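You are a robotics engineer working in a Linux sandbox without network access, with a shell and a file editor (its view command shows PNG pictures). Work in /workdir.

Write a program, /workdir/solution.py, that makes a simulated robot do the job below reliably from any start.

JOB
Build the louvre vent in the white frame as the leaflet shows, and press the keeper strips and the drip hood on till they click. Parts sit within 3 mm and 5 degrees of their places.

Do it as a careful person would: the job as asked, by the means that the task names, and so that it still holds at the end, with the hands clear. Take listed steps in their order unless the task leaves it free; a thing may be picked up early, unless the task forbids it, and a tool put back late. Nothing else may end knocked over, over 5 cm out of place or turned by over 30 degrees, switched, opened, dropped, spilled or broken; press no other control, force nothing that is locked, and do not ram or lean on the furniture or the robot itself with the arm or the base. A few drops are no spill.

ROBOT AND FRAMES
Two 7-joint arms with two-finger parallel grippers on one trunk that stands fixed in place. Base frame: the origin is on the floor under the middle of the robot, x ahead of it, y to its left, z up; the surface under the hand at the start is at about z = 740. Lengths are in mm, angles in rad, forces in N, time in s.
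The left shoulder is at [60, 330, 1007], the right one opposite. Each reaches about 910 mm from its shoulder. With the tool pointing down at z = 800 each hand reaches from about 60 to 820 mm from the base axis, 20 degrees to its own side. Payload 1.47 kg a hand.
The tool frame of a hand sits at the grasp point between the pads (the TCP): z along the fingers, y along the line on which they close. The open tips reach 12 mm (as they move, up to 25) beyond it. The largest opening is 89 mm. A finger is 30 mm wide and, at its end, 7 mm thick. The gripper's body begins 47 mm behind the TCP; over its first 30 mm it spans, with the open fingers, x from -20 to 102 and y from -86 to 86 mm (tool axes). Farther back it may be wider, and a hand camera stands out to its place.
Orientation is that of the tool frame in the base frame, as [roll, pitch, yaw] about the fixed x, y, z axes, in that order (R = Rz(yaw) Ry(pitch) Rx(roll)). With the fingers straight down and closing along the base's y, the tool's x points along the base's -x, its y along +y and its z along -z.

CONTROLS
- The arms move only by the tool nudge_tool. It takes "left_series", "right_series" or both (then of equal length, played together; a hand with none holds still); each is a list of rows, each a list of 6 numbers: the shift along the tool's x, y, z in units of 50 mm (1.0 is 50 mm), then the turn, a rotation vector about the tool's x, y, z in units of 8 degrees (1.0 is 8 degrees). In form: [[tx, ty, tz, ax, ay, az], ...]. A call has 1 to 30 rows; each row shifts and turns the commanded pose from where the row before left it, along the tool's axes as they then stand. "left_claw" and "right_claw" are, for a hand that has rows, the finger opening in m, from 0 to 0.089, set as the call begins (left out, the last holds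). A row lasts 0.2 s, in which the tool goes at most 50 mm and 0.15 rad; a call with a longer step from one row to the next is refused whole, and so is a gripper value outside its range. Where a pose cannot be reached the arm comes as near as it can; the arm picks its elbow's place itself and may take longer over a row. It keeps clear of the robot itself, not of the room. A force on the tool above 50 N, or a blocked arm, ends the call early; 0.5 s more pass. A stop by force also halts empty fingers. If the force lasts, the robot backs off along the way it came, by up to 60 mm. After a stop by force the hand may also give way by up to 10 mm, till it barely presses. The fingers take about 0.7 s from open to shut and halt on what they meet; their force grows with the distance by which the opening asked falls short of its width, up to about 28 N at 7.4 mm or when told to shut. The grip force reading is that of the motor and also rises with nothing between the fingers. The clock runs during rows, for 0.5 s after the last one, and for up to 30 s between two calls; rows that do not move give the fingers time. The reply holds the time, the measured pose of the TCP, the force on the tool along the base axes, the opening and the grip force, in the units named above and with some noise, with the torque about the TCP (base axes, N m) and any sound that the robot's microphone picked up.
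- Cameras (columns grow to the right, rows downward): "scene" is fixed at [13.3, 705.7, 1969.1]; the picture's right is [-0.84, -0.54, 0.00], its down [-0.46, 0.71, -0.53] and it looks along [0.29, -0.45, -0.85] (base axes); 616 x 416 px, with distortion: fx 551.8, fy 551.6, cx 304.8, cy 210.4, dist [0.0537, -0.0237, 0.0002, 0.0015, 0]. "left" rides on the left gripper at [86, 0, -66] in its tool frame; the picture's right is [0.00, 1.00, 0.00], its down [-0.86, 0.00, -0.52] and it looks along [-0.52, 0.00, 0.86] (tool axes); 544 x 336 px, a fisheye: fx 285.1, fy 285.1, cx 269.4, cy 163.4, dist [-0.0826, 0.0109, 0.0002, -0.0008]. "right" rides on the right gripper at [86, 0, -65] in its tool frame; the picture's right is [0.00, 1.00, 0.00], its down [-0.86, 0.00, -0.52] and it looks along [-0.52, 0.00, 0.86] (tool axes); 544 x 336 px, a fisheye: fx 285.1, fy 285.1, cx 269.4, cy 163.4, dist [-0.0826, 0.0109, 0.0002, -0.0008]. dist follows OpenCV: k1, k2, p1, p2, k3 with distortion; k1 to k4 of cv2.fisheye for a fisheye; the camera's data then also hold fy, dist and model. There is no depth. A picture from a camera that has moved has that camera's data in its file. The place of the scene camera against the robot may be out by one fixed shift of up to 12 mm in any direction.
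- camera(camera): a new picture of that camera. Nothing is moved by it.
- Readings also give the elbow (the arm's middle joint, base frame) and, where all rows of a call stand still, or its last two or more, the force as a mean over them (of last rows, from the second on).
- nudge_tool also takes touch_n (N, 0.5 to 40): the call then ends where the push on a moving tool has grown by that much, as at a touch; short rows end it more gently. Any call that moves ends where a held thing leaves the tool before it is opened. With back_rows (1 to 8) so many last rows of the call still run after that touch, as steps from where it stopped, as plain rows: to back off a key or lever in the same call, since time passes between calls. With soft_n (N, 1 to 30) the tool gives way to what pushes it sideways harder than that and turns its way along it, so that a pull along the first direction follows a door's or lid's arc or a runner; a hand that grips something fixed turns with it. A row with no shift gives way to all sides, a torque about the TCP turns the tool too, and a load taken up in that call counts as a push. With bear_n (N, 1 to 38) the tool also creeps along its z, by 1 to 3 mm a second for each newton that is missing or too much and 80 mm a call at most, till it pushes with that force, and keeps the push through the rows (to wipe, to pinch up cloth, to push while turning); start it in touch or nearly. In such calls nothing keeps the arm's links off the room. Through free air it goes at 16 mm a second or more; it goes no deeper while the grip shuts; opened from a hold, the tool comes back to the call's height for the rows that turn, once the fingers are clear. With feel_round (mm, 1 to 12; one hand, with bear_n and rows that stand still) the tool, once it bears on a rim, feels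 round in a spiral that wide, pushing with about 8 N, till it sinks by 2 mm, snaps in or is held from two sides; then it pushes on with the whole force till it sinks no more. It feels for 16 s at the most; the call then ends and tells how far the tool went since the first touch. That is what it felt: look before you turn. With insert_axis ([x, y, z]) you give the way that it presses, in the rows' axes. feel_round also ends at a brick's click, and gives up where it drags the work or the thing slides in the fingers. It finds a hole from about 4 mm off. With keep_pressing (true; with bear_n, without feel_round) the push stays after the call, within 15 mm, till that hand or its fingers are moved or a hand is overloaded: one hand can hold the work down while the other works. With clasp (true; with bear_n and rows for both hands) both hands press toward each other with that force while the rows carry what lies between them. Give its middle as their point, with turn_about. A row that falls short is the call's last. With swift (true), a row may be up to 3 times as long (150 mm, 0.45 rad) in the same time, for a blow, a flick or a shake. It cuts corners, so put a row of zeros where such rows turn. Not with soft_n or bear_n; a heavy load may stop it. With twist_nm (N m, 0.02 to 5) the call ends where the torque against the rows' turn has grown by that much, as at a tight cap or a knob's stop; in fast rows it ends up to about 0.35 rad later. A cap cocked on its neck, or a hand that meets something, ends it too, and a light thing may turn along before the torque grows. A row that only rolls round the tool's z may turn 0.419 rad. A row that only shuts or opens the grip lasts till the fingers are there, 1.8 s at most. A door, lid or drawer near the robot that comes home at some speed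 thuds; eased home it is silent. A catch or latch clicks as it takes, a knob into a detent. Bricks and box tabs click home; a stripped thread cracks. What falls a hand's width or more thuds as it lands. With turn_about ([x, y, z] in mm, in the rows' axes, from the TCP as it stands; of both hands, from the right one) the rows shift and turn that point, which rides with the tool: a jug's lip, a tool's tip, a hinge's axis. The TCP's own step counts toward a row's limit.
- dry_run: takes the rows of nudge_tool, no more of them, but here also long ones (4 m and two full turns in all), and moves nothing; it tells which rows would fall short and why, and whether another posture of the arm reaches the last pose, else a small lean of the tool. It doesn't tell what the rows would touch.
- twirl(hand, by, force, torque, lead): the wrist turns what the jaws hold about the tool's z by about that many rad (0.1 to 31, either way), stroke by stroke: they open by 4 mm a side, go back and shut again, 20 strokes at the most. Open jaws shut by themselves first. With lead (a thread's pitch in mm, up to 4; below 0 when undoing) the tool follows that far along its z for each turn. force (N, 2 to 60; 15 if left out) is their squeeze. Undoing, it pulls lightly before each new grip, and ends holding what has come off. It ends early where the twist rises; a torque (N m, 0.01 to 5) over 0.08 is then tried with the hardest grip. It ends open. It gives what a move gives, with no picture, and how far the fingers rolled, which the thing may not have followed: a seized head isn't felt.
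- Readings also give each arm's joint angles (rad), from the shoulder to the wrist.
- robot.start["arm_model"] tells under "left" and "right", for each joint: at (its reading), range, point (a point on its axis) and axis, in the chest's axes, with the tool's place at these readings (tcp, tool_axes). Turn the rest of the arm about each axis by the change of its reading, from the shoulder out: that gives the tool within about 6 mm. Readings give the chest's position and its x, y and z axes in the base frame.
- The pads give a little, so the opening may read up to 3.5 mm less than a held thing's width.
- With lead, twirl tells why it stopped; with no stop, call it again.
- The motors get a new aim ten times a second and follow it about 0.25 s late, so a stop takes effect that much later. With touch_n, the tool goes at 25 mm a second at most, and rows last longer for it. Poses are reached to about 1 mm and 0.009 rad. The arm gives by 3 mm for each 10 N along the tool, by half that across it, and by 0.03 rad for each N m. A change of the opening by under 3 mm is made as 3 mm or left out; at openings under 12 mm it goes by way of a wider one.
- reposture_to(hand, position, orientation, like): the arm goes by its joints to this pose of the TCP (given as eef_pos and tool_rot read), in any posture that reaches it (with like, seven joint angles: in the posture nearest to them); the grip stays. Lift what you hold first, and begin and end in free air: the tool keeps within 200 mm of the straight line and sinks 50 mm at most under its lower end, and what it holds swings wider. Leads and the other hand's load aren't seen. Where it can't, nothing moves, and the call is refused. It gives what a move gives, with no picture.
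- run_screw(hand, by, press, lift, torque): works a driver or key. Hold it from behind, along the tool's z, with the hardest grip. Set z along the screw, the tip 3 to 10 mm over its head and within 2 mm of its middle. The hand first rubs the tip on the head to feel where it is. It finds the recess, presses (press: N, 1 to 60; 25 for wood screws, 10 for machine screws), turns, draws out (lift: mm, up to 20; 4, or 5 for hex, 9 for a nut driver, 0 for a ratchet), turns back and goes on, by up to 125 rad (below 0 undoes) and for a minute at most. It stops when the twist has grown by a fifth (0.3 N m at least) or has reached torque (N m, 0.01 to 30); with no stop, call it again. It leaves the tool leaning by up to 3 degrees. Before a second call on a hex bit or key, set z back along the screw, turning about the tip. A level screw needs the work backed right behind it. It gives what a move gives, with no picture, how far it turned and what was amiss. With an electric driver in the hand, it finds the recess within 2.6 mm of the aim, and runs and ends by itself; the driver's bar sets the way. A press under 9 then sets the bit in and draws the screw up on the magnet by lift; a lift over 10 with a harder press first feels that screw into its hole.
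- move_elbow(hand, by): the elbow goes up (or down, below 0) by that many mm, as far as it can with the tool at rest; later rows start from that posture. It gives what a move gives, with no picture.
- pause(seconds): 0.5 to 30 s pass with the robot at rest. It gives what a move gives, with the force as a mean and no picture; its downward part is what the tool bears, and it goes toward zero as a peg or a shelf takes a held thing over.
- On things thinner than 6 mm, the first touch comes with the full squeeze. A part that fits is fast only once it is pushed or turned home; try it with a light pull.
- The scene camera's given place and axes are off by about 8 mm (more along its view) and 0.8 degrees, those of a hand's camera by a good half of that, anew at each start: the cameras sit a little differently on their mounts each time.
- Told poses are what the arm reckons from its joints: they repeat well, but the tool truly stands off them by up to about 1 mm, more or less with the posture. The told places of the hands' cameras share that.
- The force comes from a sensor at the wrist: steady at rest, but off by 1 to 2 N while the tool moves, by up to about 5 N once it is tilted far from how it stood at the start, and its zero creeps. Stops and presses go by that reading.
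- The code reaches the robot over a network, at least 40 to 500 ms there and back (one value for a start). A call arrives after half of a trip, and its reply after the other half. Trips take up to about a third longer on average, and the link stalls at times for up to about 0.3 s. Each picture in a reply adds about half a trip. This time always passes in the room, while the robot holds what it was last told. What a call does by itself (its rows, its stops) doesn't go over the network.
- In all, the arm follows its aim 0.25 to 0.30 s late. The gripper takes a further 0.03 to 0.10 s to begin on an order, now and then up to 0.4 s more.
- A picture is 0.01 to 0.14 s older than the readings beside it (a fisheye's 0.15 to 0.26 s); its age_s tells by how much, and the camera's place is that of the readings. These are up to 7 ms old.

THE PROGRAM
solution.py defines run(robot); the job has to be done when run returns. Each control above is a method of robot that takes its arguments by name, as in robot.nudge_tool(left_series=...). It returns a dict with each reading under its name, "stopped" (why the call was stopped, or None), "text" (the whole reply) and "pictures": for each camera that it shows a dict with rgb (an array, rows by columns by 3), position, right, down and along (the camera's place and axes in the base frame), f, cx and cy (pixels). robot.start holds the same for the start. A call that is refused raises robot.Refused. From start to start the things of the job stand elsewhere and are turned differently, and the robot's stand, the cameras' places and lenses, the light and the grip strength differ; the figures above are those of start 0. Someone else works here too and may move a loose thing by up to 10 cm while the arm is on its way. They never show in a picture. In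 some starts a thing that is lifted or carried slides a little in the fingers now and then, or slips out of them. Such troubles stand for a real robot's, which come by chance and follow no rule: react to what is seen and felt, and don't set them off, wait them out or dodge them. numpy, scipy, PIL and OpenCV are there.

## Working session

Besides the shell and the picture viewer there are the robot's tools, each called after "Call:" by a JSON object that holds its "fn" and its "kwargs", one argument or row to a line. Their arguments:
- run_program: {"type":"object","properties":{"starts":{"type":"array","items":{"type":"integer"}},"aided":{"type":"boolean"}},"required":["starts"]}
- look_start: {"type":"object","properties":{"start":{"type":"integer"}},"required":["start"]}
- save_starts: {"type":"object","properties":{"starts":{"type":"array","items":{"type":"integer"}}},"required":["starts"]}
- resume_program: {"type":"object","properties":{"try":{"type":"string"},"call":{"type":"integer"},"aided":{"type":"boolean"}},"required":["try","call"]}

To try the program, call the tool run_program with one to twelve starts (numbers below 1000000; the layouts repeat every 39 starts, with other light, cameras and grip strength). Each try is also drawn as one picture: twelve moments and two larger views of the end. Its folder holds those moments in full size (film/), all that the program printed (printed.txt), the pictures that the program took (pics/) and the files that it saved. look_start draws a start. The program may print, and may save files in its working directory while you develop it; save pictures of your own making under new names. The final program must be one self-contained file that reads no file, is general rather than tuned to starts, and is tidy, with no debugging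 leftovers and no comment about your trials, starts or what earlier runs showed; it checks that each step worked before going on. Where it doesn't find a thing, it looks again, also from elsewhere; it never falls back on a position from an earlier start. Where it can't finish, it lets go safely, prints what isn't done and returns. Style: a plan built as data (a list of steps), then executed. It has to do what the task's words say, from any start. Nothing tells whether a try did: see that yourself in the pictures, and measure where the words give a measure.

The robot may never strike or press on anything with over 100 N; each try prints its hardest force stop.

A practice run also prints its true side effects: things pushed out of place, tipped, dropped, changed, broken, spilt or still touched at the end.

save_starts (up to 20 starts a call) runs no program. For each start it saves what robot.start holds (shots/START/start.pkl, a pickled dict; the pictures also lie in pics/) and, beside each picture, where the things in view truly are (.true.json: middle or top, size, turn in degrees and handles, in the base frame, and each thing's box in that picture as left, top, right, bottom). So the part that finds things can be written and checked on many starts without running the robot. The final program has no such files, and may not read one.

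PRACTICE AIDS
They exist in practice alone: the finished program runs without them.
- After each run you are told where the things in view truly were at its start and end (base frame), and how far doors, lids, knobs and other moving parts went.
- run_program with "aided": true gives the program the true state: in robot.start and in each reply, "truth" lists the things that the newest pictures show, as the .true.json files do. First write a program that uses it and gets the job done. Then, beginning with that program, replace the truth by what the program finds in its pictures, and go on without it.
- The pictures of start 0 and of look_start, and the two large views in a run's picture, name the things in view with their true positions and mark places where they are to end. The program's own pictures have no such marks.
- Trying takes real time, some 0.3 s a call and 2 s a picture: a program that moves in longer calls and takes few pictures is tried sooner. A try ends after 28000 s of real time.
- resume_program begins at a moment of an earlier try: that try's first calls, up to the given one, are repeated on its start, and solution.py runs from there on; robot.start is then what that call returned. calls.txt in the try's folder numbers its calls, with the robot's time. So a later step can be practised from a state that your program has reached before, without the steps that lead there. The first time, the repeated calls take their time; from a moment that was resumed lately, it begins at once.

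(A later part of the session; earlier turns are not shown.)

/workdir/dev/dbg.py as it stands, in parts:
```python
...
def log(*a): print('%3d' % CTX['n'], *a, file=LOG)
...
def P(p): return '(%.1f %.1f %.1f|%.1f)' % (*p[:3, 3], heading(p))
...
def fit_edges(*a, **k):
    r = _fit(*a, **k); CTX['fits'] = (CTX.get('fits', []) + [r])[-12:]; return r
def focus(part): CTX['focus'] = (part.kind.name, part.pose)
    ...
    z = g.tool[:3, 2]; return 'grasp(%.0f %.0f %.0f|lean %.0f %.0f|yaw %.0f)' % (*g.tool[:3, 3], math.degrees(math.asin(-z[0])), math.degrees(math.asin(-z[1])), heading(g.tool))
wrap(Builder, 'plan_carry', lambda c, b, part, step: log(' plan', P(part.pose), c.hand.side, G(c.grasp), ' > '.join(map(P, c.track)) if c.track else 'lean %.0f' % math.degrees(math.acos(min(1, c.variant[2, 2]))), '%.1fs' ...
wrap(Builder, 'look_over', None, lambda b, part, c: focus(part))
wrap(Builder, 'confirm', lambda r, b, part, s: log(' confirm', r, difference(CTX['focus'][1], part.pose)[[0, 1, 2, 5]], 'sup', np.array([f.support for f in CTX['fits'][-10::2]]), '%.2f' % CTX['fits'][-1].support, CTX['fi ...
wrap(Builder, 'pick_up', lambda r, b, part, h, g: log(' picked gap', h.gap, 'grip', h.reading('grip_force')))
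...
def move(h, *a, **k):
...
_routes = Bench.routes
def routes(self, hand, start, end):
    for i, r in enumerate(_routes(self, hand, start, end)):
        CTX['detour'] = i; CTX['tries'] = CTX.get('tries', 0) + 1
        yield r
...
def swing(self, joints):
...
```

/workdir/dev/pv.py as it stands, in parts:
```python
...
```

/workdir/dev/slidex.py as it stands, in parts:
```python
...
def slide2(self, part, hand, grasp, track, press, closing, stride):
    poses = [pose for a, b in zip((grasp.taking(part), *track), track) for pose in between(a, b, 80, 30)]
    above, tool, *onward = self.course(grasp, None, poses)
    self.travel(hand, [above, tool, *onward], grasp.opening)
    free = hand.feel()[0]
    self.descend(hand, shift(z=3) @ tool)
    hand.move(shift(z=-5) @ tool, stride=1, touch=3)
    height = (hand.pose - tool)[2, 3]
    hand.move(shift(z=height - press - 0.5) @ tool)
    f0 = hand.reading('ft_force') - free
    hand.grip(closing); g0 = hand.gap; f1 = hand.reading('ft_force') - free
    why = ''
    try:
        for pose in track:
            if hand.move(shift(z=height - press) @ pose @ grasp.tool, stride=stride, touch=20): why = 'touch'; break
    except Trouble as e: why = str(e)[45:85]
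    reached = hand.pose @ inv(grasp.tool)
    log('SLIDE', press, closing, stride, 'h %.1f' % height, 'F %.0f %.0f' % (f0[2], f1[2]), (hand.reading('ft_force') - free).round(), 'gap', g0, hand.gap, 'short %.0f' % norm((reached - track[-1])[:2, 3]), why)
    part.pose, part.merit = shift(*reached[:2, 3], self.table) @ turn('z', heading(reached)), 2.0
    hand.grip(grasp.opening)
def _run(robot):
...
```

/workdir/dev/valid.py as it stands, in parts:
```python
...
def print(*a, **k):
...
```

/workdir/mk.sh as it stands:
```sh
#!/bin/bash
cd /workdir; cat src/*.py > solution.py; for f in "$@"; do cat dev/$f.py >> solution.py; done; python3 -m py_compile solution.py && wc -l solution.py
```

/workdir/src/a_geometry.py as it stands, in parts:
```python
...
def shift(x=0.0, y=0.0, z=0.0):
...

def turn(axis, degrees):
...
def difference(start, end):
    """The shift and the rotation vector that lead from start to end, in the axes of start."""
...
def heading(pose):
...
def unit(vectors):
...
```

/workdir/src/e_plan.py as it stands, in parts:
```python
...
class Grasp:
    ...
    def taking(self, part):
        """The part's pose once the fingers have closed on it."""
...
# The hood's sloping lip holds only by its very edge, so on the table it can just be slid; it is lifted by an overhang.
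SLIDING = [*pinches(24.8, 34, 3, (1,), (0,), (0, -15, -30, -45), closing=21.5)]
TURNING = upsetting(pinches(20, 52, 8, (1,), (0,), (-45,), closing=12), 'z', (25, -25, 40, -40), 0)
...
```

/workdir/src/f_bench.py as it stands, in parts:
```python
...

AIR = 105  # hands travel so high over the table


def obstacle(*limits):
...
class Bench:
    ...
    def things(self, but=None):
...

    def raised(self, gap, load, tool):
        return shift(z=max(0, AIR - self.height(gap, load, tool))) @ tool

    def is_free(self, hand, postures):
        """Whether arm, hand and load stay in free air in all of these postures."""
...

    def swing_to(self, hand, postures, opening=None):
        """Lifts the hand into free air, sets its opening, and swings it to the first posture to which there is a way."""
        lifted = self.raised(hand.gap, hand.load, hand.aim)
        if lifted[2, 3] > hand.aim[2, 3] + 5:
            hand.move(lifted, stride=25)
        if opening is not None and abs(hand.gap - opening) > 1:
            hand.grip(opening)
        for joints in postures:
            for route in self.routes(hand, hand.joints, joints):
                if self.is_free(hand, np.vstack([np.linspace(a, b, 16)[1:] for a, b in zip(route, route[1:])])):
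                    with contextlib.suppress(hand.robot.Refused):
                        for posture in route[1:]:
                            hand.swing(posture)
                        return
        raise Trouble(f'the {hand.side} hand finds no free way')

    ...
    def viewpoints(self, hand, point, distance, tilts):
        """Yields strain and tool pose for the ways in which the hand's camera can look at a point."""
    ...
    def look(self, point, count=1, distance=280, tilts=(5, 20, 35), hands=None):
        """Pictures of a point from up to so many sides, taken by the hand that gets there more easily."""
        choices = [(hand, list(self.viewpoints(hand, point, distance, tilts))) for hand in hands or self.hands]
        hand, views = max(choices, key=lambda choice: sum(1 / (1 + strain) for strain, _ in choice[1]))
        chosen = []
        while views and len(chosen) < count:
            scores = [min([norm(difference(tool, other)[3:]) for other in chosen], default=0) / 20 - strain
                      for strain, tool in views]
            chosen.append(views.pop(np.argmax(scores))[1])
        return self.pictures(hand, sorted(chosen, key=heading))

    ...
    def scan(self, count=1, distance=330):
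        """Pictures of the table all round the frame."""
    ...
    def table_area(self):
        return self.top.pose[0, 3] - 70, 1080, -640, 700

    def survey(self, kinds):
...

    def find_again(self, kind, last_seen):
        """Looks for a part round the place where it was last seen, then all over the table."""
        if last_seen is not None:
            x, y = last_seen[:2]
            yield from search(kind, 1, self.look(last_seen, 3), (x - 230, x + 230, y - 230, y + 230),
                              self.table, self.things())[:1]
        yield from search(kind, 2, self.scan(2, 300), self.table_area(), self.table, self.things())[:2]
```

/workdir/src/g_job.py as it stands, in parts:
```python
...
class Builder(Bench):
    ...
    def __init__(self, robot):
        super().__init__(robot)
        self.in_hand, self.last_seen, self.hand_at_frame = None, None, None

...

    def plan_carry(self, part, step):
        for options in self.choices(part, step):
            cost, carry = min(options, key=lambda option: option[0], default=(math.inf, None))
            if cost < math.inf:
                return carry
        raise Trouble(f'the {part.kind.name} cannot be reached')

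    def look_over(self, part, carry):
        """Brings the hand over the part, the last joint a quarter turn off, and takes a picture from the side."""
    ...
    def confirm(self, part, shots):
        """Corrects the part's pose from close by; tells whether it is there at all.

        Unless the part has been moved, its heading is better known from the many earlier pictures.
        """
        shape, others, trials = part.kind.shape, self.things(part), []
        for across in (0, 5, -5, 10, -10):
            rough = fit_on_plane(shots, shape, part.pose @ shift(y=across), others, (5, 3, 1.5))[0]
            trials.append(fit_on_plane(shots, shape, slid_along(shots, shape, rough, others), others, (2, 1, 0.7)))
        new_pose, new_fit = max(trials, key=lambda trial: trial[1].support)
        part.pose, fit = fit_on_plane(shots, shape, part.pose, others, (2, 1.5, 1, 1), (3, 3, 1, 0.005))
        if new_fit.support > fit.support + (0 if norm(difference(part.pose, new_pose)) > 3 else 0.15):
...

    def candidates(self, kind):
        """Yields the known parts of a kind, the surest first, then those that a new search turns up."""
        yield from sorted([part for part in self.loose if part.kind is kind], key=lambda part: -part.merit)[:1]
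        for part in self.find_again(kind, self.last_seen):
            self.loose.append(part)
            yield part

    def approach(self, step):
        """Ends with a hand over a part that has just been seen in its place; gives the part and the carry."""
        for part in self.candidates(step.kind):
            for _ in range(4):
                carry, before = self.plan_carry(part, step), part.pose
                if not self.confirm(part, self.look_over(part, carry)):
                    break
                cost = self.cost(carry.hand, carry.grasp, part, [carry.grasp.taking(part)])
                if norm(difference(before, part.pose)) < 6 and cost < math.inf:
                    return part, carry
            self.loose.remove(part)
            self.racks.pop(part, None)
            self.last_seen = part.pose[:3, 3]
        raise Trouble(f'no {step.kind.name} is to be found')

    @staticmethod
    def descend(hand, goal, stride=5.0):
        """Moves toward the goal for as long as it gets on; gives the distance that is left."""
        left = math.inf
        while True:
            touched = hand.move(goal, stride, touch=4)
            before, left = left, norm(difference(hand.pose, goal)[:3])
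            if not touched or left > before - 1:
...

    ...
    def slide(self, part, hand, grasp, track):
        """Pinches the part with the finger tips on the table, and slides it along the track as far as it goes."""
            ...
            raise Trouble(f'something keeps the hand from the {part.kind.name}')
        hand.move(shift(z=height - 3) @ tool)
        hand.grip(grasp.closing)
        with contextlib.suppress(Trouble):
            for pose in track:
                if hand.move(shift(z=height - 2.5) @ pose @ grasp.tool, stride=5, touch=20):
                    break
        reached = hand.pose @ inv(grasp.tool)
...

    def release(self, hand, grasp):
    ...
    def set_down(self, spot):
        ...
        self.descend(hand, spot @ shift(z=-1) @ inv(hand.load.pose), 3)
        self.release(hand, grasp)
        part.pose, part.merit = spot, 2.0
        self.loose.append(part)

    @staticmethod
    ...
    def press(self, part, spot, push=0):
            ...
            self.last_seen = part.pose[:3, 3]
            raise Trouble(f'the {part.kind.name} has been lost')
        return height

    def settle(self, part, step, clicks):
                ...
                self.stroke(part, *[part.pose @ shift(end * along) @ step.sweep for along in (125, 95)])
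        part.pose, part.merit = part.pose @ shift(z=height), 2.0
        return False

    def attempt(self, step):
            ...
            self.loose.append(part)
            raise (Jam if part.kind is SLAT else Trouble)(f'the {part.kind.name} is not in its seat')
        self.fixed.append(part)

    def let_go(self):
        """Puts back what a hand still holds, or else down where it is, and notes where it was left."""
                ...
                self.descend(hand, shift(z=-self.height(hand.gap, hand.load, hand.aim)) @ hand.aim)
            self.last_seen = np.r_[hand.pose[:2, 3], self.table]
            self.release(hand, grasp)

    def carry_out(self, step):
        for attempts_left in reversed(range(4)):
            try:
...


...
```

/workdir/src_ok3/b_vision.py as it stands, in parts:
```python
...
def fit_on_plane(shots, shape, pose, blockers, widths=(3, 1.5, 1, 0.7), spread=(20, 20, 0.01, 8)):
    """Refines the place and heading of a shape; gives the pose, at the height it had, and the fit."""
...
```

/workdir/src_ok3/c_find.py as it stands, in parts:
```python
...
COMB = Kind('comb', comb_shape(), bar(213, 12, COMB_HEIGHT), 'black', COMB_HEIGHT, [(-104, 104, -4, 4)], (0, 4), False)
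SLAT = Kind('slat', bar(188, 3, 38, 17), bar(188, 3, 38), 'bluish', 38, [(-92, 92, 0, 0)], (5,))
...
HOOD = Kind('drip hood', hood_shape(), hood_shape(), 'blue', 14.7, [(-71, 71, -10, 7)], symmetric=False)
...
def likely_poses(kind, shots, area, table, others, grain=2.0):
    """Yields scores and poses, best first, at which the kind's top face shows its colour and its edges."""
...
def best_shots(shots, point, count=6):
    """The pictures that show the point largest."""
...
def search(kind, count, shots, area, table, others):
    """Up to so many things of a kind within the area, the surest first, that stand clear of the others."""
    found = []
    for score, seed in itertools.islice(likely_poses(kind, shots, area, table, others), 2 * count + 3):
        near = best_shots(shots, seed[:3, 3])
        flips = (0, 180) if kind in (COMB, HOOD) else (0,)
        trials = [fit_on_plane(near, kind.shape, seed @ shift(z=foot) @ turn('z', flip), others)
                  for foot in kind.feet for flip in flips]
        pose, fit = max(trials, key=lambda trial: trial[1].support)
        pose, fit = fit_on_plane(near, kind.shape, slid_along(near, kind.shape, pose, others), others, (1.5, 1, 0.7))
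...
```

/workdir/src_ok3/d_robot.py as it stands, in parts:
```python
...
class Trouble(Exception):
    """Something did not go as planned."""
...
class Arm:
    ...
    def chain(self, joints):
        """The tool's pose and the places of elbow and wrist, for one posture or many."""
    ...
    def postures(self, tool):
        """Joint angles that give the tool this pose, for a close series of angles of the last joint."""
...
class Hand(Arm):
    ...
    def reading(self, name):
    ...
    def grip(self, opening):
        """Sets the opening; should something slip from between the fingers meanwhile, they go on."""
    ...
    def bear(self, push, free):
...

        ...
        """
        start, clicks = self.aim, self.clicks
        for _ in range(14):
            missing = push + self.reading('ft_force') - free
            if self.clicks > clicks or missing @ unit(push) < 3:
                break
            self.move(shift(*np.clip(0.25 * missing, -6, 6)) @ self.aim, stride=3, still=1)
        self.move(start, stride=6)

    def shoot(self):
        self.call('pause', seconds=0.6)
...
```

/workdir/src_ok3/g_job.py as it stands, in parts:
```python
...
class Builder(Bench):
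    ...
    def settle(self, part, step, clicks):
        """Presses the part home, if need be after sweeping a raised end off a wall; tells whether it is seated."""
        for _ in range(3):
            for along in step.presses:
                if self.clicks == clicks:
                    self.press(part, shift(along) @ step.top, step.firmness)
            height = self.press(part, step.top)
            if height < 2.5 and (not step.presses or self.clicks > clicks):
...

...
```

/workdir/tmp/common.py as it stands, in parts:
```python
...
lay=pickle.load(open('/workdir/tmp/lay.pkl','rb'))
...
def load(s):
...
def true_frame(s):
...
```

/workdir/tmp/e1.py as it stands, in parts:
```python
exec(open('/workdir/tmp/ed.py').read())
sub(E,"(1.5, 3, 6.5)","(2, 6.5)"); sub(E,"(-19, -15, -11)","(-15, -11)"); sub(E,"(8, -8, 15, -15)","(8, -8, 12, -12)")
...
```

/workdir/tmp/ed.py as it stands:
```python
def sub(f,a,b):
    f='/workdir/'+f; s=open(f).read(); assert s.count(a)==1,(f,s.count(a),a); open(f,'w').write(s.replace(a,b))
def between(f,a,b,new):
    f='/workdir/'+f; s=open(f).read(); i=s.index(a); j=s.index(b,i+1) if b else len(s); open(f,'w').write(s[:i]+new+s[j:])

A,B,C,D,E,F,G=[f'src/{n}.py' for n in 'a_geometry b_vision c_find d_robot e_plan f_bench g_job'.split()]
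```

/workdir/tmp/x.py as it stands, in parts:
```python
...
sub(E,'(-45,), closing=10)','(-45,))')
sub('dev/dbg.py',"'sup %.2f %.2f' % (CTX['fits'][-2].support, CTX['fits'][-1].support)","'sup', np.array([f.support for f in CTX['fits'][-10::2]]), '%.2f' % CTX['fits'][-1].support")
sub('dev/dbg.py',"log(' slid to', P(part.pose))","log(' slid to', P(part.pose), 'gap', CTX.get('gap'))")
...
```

```bash
cd /workdir; export OMP_NUM_THREADS=1 OPENBLAS_NUM_THREADS=1; cat > tmp/q.py <<'E'
exec(open('tmp/common.py').read())
import collections
ext=collections.defaultdict(list)
for s in range(39):
    f=true_frame(s)[:3,3]
    for t in lay[s]: ext[t['name']].append(np.r_[t['centre'][:2],np.array(t['centre'][:2])-f[:2]])
for k,v in ext.items():
    v=np.array(v); print(k,len(v),v.min(0),v.max(0))
E
python3 tmp/q.py; grep -n "drip hood" -A32 runs/042_start77/log.txt | tail -42 | cut -c1-220
```

```text
insect screen 39 [ 381. -484.  -95. -434.] [ 724. -251.  159. -323.]
black slat comb 78 [ 344. -315. -171. -300.] [769. 114. 199. 107.]
louvre slat 273 [ 331.  205. -134.  270.] [711. 405.  46. 270.]
white keeper strip 78 [ 386.  -10. -179.   -8.] [917. 514. 306. 387.]
drip hood 39 [ 632. -405.   73. -364.] [867.  42. 349. -93.]
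leaflet 7 [ 782.  -69.  317. -109.] [852. 250. 346. 115.]
label 20 [479. 465.  14. 530.] [629. 665.  14. 530.]
label feeder 10 [517. 465.  52. 530.] [617. 665.  52. 530.]
mailer right inner wall 4 [471. 597. -44. 662.] [571. 647. -44. 662.]
mailer right front ear 5 [ 387.  670. -128.  735.] [ 537.  770. -128.  735.]
160-588     REFUSED left [ 0.64  0.1  -0.54  1.66  0.29  1.58 -0.21] -> [ 1.98  0.72 -1.06  1.47  0.71  1.38 -2.28] it found no way there; nothing moved
161-589     REFUSED left [ 0.65 -0.21 -0.48  1.97  0.16  1.53 -0.12] -> [ 1.98  0.72 -1.06  1.47  0.71  1.38 -2.28] it found no way there; nothing moved
162-590     REFUSED left [ 0.65 -0.18 -0.48  1.71  0.18  1.75 -0.09] -> [ 1.98  0.72 -1.06  1.47  0.71  1.38 -2.28] it found no way there; nothing moved
163-591     REFUSED left [ 0.6  -0.5  -0.38  1.97  0.09  1.77  0.  ] -> [ 1.98  0.72 -1.06  1.47  0.71  1.38 -2.28] it found no way there; nothing moved
164-592     REFUSED left [ 0.59 -0.54 -0.34  1.76  0.11  2.03  0.07] -> [ 1.98  0.72 -1.06  1.47  0.71  1.38 -2.28] it found no way there; nothing moved
165-593     REFUSED left [-0.53 -0.5  -0.18  2.18 -0.09  1.46  1.77] -> [ 1.98  0.72 -1.06  1.47  0.71  1.38 -2.28] it found no way there; nothing moved
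166-593     REFUSED left [-0.53 -0.5  -0.18  2.18 -0.09  1.46  1.77] -> [ 0.43  1.45  1.9   1.41 -1.41  1.88 -1.24] it found no way there; nothing moved
167-594     REFUSED left [-0.05  0.4   0.88  1.72 -0.7   1.77  0.18] -> [ 0.43  1.45  1.9   1.41 -1.41  1.88 -1.24] it found no way there; nothing moved
168-595     REFUSED left [-0.12  0.03  0.85  2.06 -0.48  1.6   0.09] -> [ 0.43  1.45  1.9   1.41 -1.41  1.88 -1.24] it found no way there; nothing moved
--
174:599 search drip hood 2 1.3s 0.22(238.6 -293.1 739.8|-89.9) 0.17(63.5 -382.2 739.8|33.8)
175-599  plan (238.6 -293.1 739.8|-89.9) left grasp(-48 0 13|lean -15 0|yaw -0) lean 12 1.0s
176-602  confirm False [-13.32 -15.6    0.    -0.09] sup [0.14 0.15 0.21 0.14 0.4 ] 0.11 123
177:623 search drip hood 6 1.6s 0.27(780.6 647.6 739.8|89.7) 0.26(790.0 650.6 739.8|89.2) 0.22(721.0 648.6 739.8|90.9)
178-623  plan (780.6 647.6 739.8|89.7) left grasp(-7 0 29|lean -45 0|yaw -0) (780.6 647.6 739.8|64.7) 1.9s
179-626  confirm False [-60.05  12.97   0.     0.22] sup [0.26 0.26 0.17 0.28 0.17] 0.14 178
180-626  plan (790.0 650.6 739.8|89.2) left grasp(-7 0 29|lean -45 0|yaw -0) (790.0 650.6 739.8|64.2) 1.9s
181-630  confirm False [16.06 11.96  0.    0.32] sup [0.16 0.17 0.15 0.19 0.15] 0.18 178
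182:630    TROUBLE in approach no drip hood is to be found
183:630 == press the drip hood onto the far wall t 1287.3
184:641 search drip hood 3 0.8s 0.21(666.1 549.8 739.8|91.7) 0.20(763.3 547.7 739.8|90.0)
185-641  plan (666.1 549.8 739.8|91.7) left grasp(-7 0 29|lean -45 0|yaw -0) (666.1 549.8 739.8|66.7) 2.0s
186-645  confirm False [56.98  4.18  0.   -1.85] sup [0.31 0.41 0.38 0.38 0.34] 0.18 178
187-658     other posture [-0.26  0.04  0.18  2.13  0.12  0.83  2.46] [-0.12  0.04  0.04  2.13  0.13  0.83  2.46]
188:666 search drip hood 6 1.6s 0.27(780.6 649.2 739.8|90.0) 0.26(789.4 651.5 739.8|88.8) 0.19(881.5 625.6 739.8|-90.2)
189-666  plan (780.6 649.2 739.8|90.0) left grasp(-7 0 29|lean -45 0|yaw -0) (780.6 649.2 739.8|65.0) 1.9s
190-669  confirm False [-59.05   3.26   0.     0.  ] sup [0.16 0.27 0.17 0.14 0.17] 0.13 178
191-669  plan (789.4 651.5 739.8|88.8) left grasp(-7 0 29|lean -45 0|yaw -0) (789.4 651.5 739.8|63.8) 1.9s
192-673  confirm False [-55.4   10.33   0.     1.22] sup [0.19 0.18 0.14 0.27 0.13] 0.17 178
193:673    TROUBLE in approach no drip hood is to be found
194:673 == press the drip hood onto the far wall t 1372.8
195:683 search drip hood 3 1.0s 0.31(764.1 560.3 739.8|90.7) 0.27(629.0 524.8 739.8|-87.4)
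196-683  plan (764.1 560.3 739.8|90.7) left grasp(-7 0 29|lean -45 0|yaw -0) (764.1 560.3 739.8|65.7) 1.9s
197-686  confirm False [16.94 -2.48  0.   -0.68] sup [0.31 0.31 0.33 0.26 0.3 ] 0.26 178
198-699     other posture [-0.26  0.04  0.18  2.13  0.12  0.83  2.46] [-0.13  0.04  0.05  2.13  0.13  0.83  2.46]
199:707 search drip hood 6 1.7s 0.27(780.3 647.7 739.8|89.7) 0.24(720.6 649.2 739.8|90.6) 0.23(796.0 655.8 739.8|-89.8)
200-707  plan (780.3 647.7 739.8|89.7) left grasp(-7 0 29|lean -45 0|yaw -0) (780.3 647.7 739.8|64.7) 1.9s
201-710  confirm False [-59.87  12.68   0.     0.27] sup [0.27 0.27 0.19 0.29 0.19] 0.15 178
202-710  plan (720.6 649.2 739.8|90.6) left grasp(-7 0 29|lean -45 0|yaw -0) (720.6 649.2 739.8|65.6) 1.9s
203-714  confirm False [17.01 -2.61  0.   -0.85] sup [0.12 0.12 0.15 0.13 0.12] 0.10 178
204:714    TROUBLE in approach no drip hood is to be found
205-716 end: cpu 94 wall 697
```

```bash
cd /workdir; cp -r src src_ok4; cat > tmp/e.py <<'E'
exec(open('/workdir/tmp/ed.py').read())
# search: no shots, across multi-start
sub(C,"""    found = []
    for score, seed in itertools.islice(likely_poses(kind, shots, area, table, others), 2 * count + 3):
        near = best_shots(shots, seed[:3, 3])
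        flips = (0, 180) if kind in (COMB, HOOD) else (0,)
        trials = [fit_on_plane(near, kind.shape, seed @ shift(z=foot) @ turn('z', flip), others)
                  for foot in kind.feet for flip in flips]
""","""    found, flips, asides = [], (0, 180) if kind in (COMB, HOOD) else (0,), (0, 2.5, -2.5) if kind is SLAT else (0,)
    for score, seed in itertools.islice(likely_poses(kind, shots, area, table, others), 2 * count + 3 if shots else 0):
        near = best_shots(shots, seed[:3, 3])
        trials = [fit_on_plane(near, kind.shape, seed @ shift(0, aside, foot) @ turn('z', flip), others)
                  for foot in kind.feet for flip in flips for aside in asides]
""")
# bear
sub(D,"""        start, clicks = self.aim, self.clicks
        for _ in range(14):
            missing = push + self.reading('ft_force') - free
            if self.clicks > clicks or missing @ unit(push) < 3:
                break
            self.move(shift(*np.clip(0.25 * missing, -6, 6)) @ self.aim, stride=3, still=1)
        self.move(start, stride=6)
""","""        start, clicks = self.aim, self.clicks
        with contextlib.suppress(Trouble):
            for _ in range(14):
                missing = push + self.reading('ft_force') - free
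                if self.clicks > clicks or missing @ unit(push) < 3:
                    break
                self.move(shift(*np.clip(0.25 * missing, -6, 6)) @ self.aim, stride=3, still=1)
        self.move(start, stride=6)
""")
sub(D,"""        with contextlib.suppress(Trouble):
            return self.move(self.aim, opening=opening)
        return self.move(self.aim, opening=opening)
""","""        for _ in range(3):
            with contextlib.suppress(Trouble):
                return self.move(self.aim, opening=opening)
        return self.move(self.aim, opening=opening)
""")
sub(E,"closing=21.5","closing=15")
sub(G,"""        hand.move(shift(z=height - 3) @ tool)
        hand.grip(grasp.closing)
        with contextlib.suppress(Trouble):
            for pose in track:
                if hand.move(shift(z=height - 2.5) @ pose @ grasp.tool, stride=5, touch=20):
""","""        hand.move(shift(z=height - 1.5) @ tool)
        hand.grip(grasp.closing)
        with contextlib.suppress(Trouble):
            for pose in track:
                if hand.move(shift(z=height - 1) @ pose @ grasp.tool, stride=5, touch=20):
""")
# swing_to
sub(F,"""        for joints in postures:
            for route in self.routes(hand, hand.joints, joints):
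                if self.is_free(hand, np.vstack([np.linspace(a, b, 16)[1:] for a, b in zip(route, route[1:])])):
                    with contextlib.suppress(hand.robot.Refused):
                        for posture in route[1:]:
                            hand.swing(posture)
                        return
""","""        for joints in postures:
            for route in itertools.islice(self.free_routes(hand, joints), 2):
                with contextlib.suppress(hand.robot.Refused):
                    for posture in route:
                        hand.swing(posture)
                    return
""")
between(F,"    def routes(self, hand, start, end):","    def swing_to(",'''    def routes(self, hand, end):
        """Yields the straight swing, then detours that pass higher and nearer to the shoulder."""
        yield [end]
        middle = (hand.joints + end) / 2
        tool = hand.chain(middle)[0]
        inward = unit((hand.shoulder - tool[:3, 3]) * [1, 1, 0])
        for up, back in ((60, 0), (60, 80), (140, 80), (140, 170), (220, 220)):
            options = hand.postures(shift(*inward * back) @ shift(z=up) @ self.raised(hand.gap, hand.load, tool))
            if len(options):
                yield [options[norm(options - middle, axis=1).argmin()], end]
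        yield [hand.rest, end]

    def free_routes(self, hand, end):
        for route in self.routes(hand, end):
            if self.is_free(hand, np.vstack([np.linspace(a, b, 16)[1:] for a, b in zip([hand.joints, *route], route)])):
                yield route

''')
sub(F,"""        choices = [(hand, list(self.viewpoints(hand, point, distance, tilts))) for hand in hands or self.hands]
        hand, views = max(choices, key=lambda choice: sum(1 / (1 + strain) for strain, _ in choice[1]))
""","""        for distance, tilts in ((distance, tilts), (distance + 80, (35, 50)), (distance + 180, (50, 60))):
            choices = [(hand, list(self.viewpoints(hand, point, distance, tilts))) for hand in hands or self.hands]
            hand, views = max(choices, key=lambda choice: sum(1 / (1 + strain) for strain, _ in choice[1]))
            if views:
                break
""")
sub(F,"""        return self.top.pose[0, 3] - 70, 1080, -640, 700
""","""        return self.top.pose[0, 3] - 70, REACH, -640, 700
""")
sub(F,"""AIR = 105  # hands travel so high over the table
""","""AIR = 105     # hands travel so high over the table
REACH = 1000  # and get at nothing farther ahead than this
""")
between(F,"    def find_again(",None,'''    def find_again(self, kind, last_seen):
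        """Looks for a part round the places where it was last seen, then all over the table."""
        for x, y, _ in last_seen:
            area = x - 230, min(x + 230, REACH), y - 230, y + 230
            yield from search(kind, 1, self.look(np.array([x, y, self.table]), 3), area, self.table, self.things())[:1]
        yield from search(kind, 2, self.scan(2, 300), self.table_area(), self.table, self.things())[:2]
''')
# builder
sub(G,"self.in_hand, self.last_seen, self.hand_at_frame = None, None, None","self.in_hand, self.hand_at_frame = None, None")
sub(G,"""                return carry
        raise Trouble(f'the {part.kind.name} cannot be reached')
""","""                return carry
        return None
""")
sub(G,"""    def plan_carry(self, part, step):
""","""    def plan_carry(self, part, step):
        \"\"\"The best way to take the part on toward its seat, or None if it is out of reach.\"\"\"
""")
sub(G,"""        for across in (0, 5, -5, 10, -10):
            rough = fit_on_plane(shots, shape, part.pose @ shift(y=across), others, (5, 3, 1.5))[0]
""","""        for across, angle in ((0, 0), (5, 0), (-5, 0), (10, 0), (-10, 0), (0, 6), (0, -6)):
            rough = fit_on_plane(shots, shape, part.pose @ slide((0, across, 0, angle)), others, (5, 3, 1.5))[0]
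""")
between(G,"    def candidates(self, kind):","    @staticmethod\n    def descend",'''    def candidates(self, kind):
        """Yields the surest of the known parts of a kind, then those that a new search turns up."""
        known = sorted([part for part in self.loose if part.kind is kind], key=lambda part: -part.merit)[:1]
        yield from known
        for part in self.find_again(kind, [part.pose[:3, 3] for part in known]):
            self.loose.append(part)
            yield part

    def approach(self, step):
        """Ends with a hand over a part that has just been seen in its place; gives the part and the carry."""
        for part in self.candidates(step.kind):
            for _ in range(4):
                carry, before = self.plan_carry(part, step), part.pose
                if carry is None or not self.confirm(part, self.look_over(part, carry)):
                    break
                cost = self.cost(carry.hand, carry.grasp, part, [carry.grasp.taking(part)])
                if norm(difference(before, part.pose)) < 6 and cost < math.inf:
                    return part, carry
            self.loose.remove(part)
            self.racks.pop(part, None)
        raise Trouble(f'no {step.kind.name} is to be found within reach')

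    def leave(self, part, pose):
        """Notes where a part has been left; it is the next of its kind to be taken."""
        part.pose, part.merit = pose, 2.0
        if part not in self.loose:
            self.loose.append(part)

''')
sub(G,"""        part.pose, part.merit = shift(*reached[:2, 3], self.table) @ turn('z', heading(reached)), 2.0
""","""        self.leave(part, self.on_table(reached))
""")
sub(G,"""        part.pose, part.merit = spot, 2.0
        self.loose.append(part)
""","""        self.leave(part, spot)
""")
sub(G,"""        self.release(hand, grasp)
        hand.move(way[-1] @ shift(z=35) @ inv(way[-1]) @ hand.aim, stride=8)
        part.pose = way[-1] @ shift(z=-step.way[-1]) @ inv(variant)
""","""        self.release(hand, grasp)
        self.leave(part, way[-1] @ shift(z=-step.way[-1]) @ inv(variant))
        hand.move(way[-1] @ shift(z=35) @ inv(way[-1]) @ hand.aim, stride=8)
""")
sub(G,"""            self.last_seen = part.pose[:3, 3]
            raise Trouble(f'the {part.kind.name} has been lost')
""","""            raise Trouble(f'the {part.kind.name} has been lost')
""")
sub(G,"""        part.pose, part.merit = part.pose @ shift(z=height), 2.0
        return False
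""","""        self.leave(part, part.pose @ shift(z=height))
        return False
""")
sub(G,"""            self.loose.append(part)
            raise (Jam if part.kind is SLAT else Trouble)(f'the {part.kind.name} is not in its seat')
        self.fixed.append(part)
""","""            raise (Jam if part.kind is SLAT else Trouble)(f'the {part.kind.name} is not in its seat')
        self.loose.remove(part)
        self.fixed.append(part)
""")
sub(G,"""            self.last_seen = np.r_[hand.pose[:2, 3], self.table]
            self.release(hand, grasp)
""","""            below = self.on_table(hand.pose @ hand.load.pose)
            self.leave(part, below if norm((below - part.pose)[:2, 3]) > 30 else grasp.taking(part))
            self.release(hand, grasp)
""")
sub(G,"reversed(range(4))","reversed(range(8))")
sub(F,"""    def raised(self""","""    def on_table(self, pose):
        return shift(*pose[:2, 3], self.table) @ turn('z', heading(pose))

    def raised(self""")
sub('dev/dbg.py',"def routes(self, hand, start, end):\n    for i, r in enumerate(_routes(self, hand, start, end)):","def routes(self, hand, end):\n    for i, r in enumerate(_routes(self, hand, end)):")
sub('dev/dbg.py',"lambda c, b, part, step: log(' plan', P(part.pose), c.hand.side","lambda c, b, part, step: log(' plan', P(part.pose), None) if c is None else log(' plan', P(part.pose), c.hand.side")
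sub('dev/dbg.py',"CTX['fits'][-10::2]","CTX['fits'][-14::2]"); sub('dev/dbg.py',"[r])[-12:]","[r])[-16:]")
E
python3 tmp/e.py; ./mk.sh dbg; grep -n "last_seen" src/*.py; cat tmp/p1.py | head -50
```

```text
1566 solution.py
src/f_bench.py:175:    def find_again(self, kind, last_seen):
src/f_bench.py:177:        for x, y, _ in last_seen:
exec(open('/workdir/tmp/common.py').read().replace('[abc]_','[a-g]_'))
class R:
    start=pickle.load(open('/workdir/shots/0/start.pkl','rb'))
def G(g):
    z = g.tool[:3, 2]; return '(%d,%d|%d,%d)' % tuple(round(v) for v in (g.tool[0, 3], g.tool[2,3], math.degrees(math.asin(-z[0])), math.degrees(math.asin(-z[1]))))
def setup(s):
    b=Builder(R); F=truth(s,FRAME)[0]; b.frame=Thing(FRAME,F); b.fixed=[b.frame]; b.top=Thing(TABLE_TOP,F@shift(-199))
    L=[t for t in lay[s] if t['name']=='leaflet']
    if L: b.fixed.append(Thing(LEAFLET,shift(*L[0]['centre'][:2],740)@turn('z',L[0]['yaw'])@shift(0,-96.5)))
    for k in (SCREEN,COMB,KEEPER,HOOD,SLAT): b.loose+=[Thing(k,p) for p in truth(s,k)]
    b.racks={p:Thing(RACKS[p.kind],p.pose@shift(z=740-p.pose[2,3])) for p in b.loose if p.pose[2,3]>742}
    return b,F
#MAIN
KS=os.environ.get('K','ibwdl')
for s in (map(int,sys.argv[1:]) if len(sys.argv)>1 else range(39)):
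    b,F=setup(s); out=[]; t=time.time()
    for st in PLAN:
        part=[p for p in b.loose if p.kind is st.kind][0]; o=st.kind.name[0]
        if st.kind.name[0] in KS or 'K' not in os.environ:
            try:
                for i in range(4):
                    c=b.plan_carry(part,st); o+=c.hand.side[0].upper()+G(c.grasp)+('TIP' if c.grasp.upset[2,2]<0.999 else '')
                    if not c.track: o+='' if c.variant[2,2]>0.9999 else 'LEAN%.0f'%math.degrees(math.acos(c.variant[2,2])); break
                    part.pose=c.track[-1]; o+='TW' if c.grasp in TURNING else ''; o+=''.join('>%d,%d|%d'%(*(p-F)[:2,3],heading(p)) for p in c.track)+' '
            except Trouble as e: o+=' FAIL'
            if st.kind is not SLAT or 'FAIL' in o or '>' in o: out.append(o)
        b.loose.remove(part); part.pose=F@st.seat; b.fixed.append(part)
    print(s,'%.0fs'%(time.time()-t),' '.join(out),flush=True)
```

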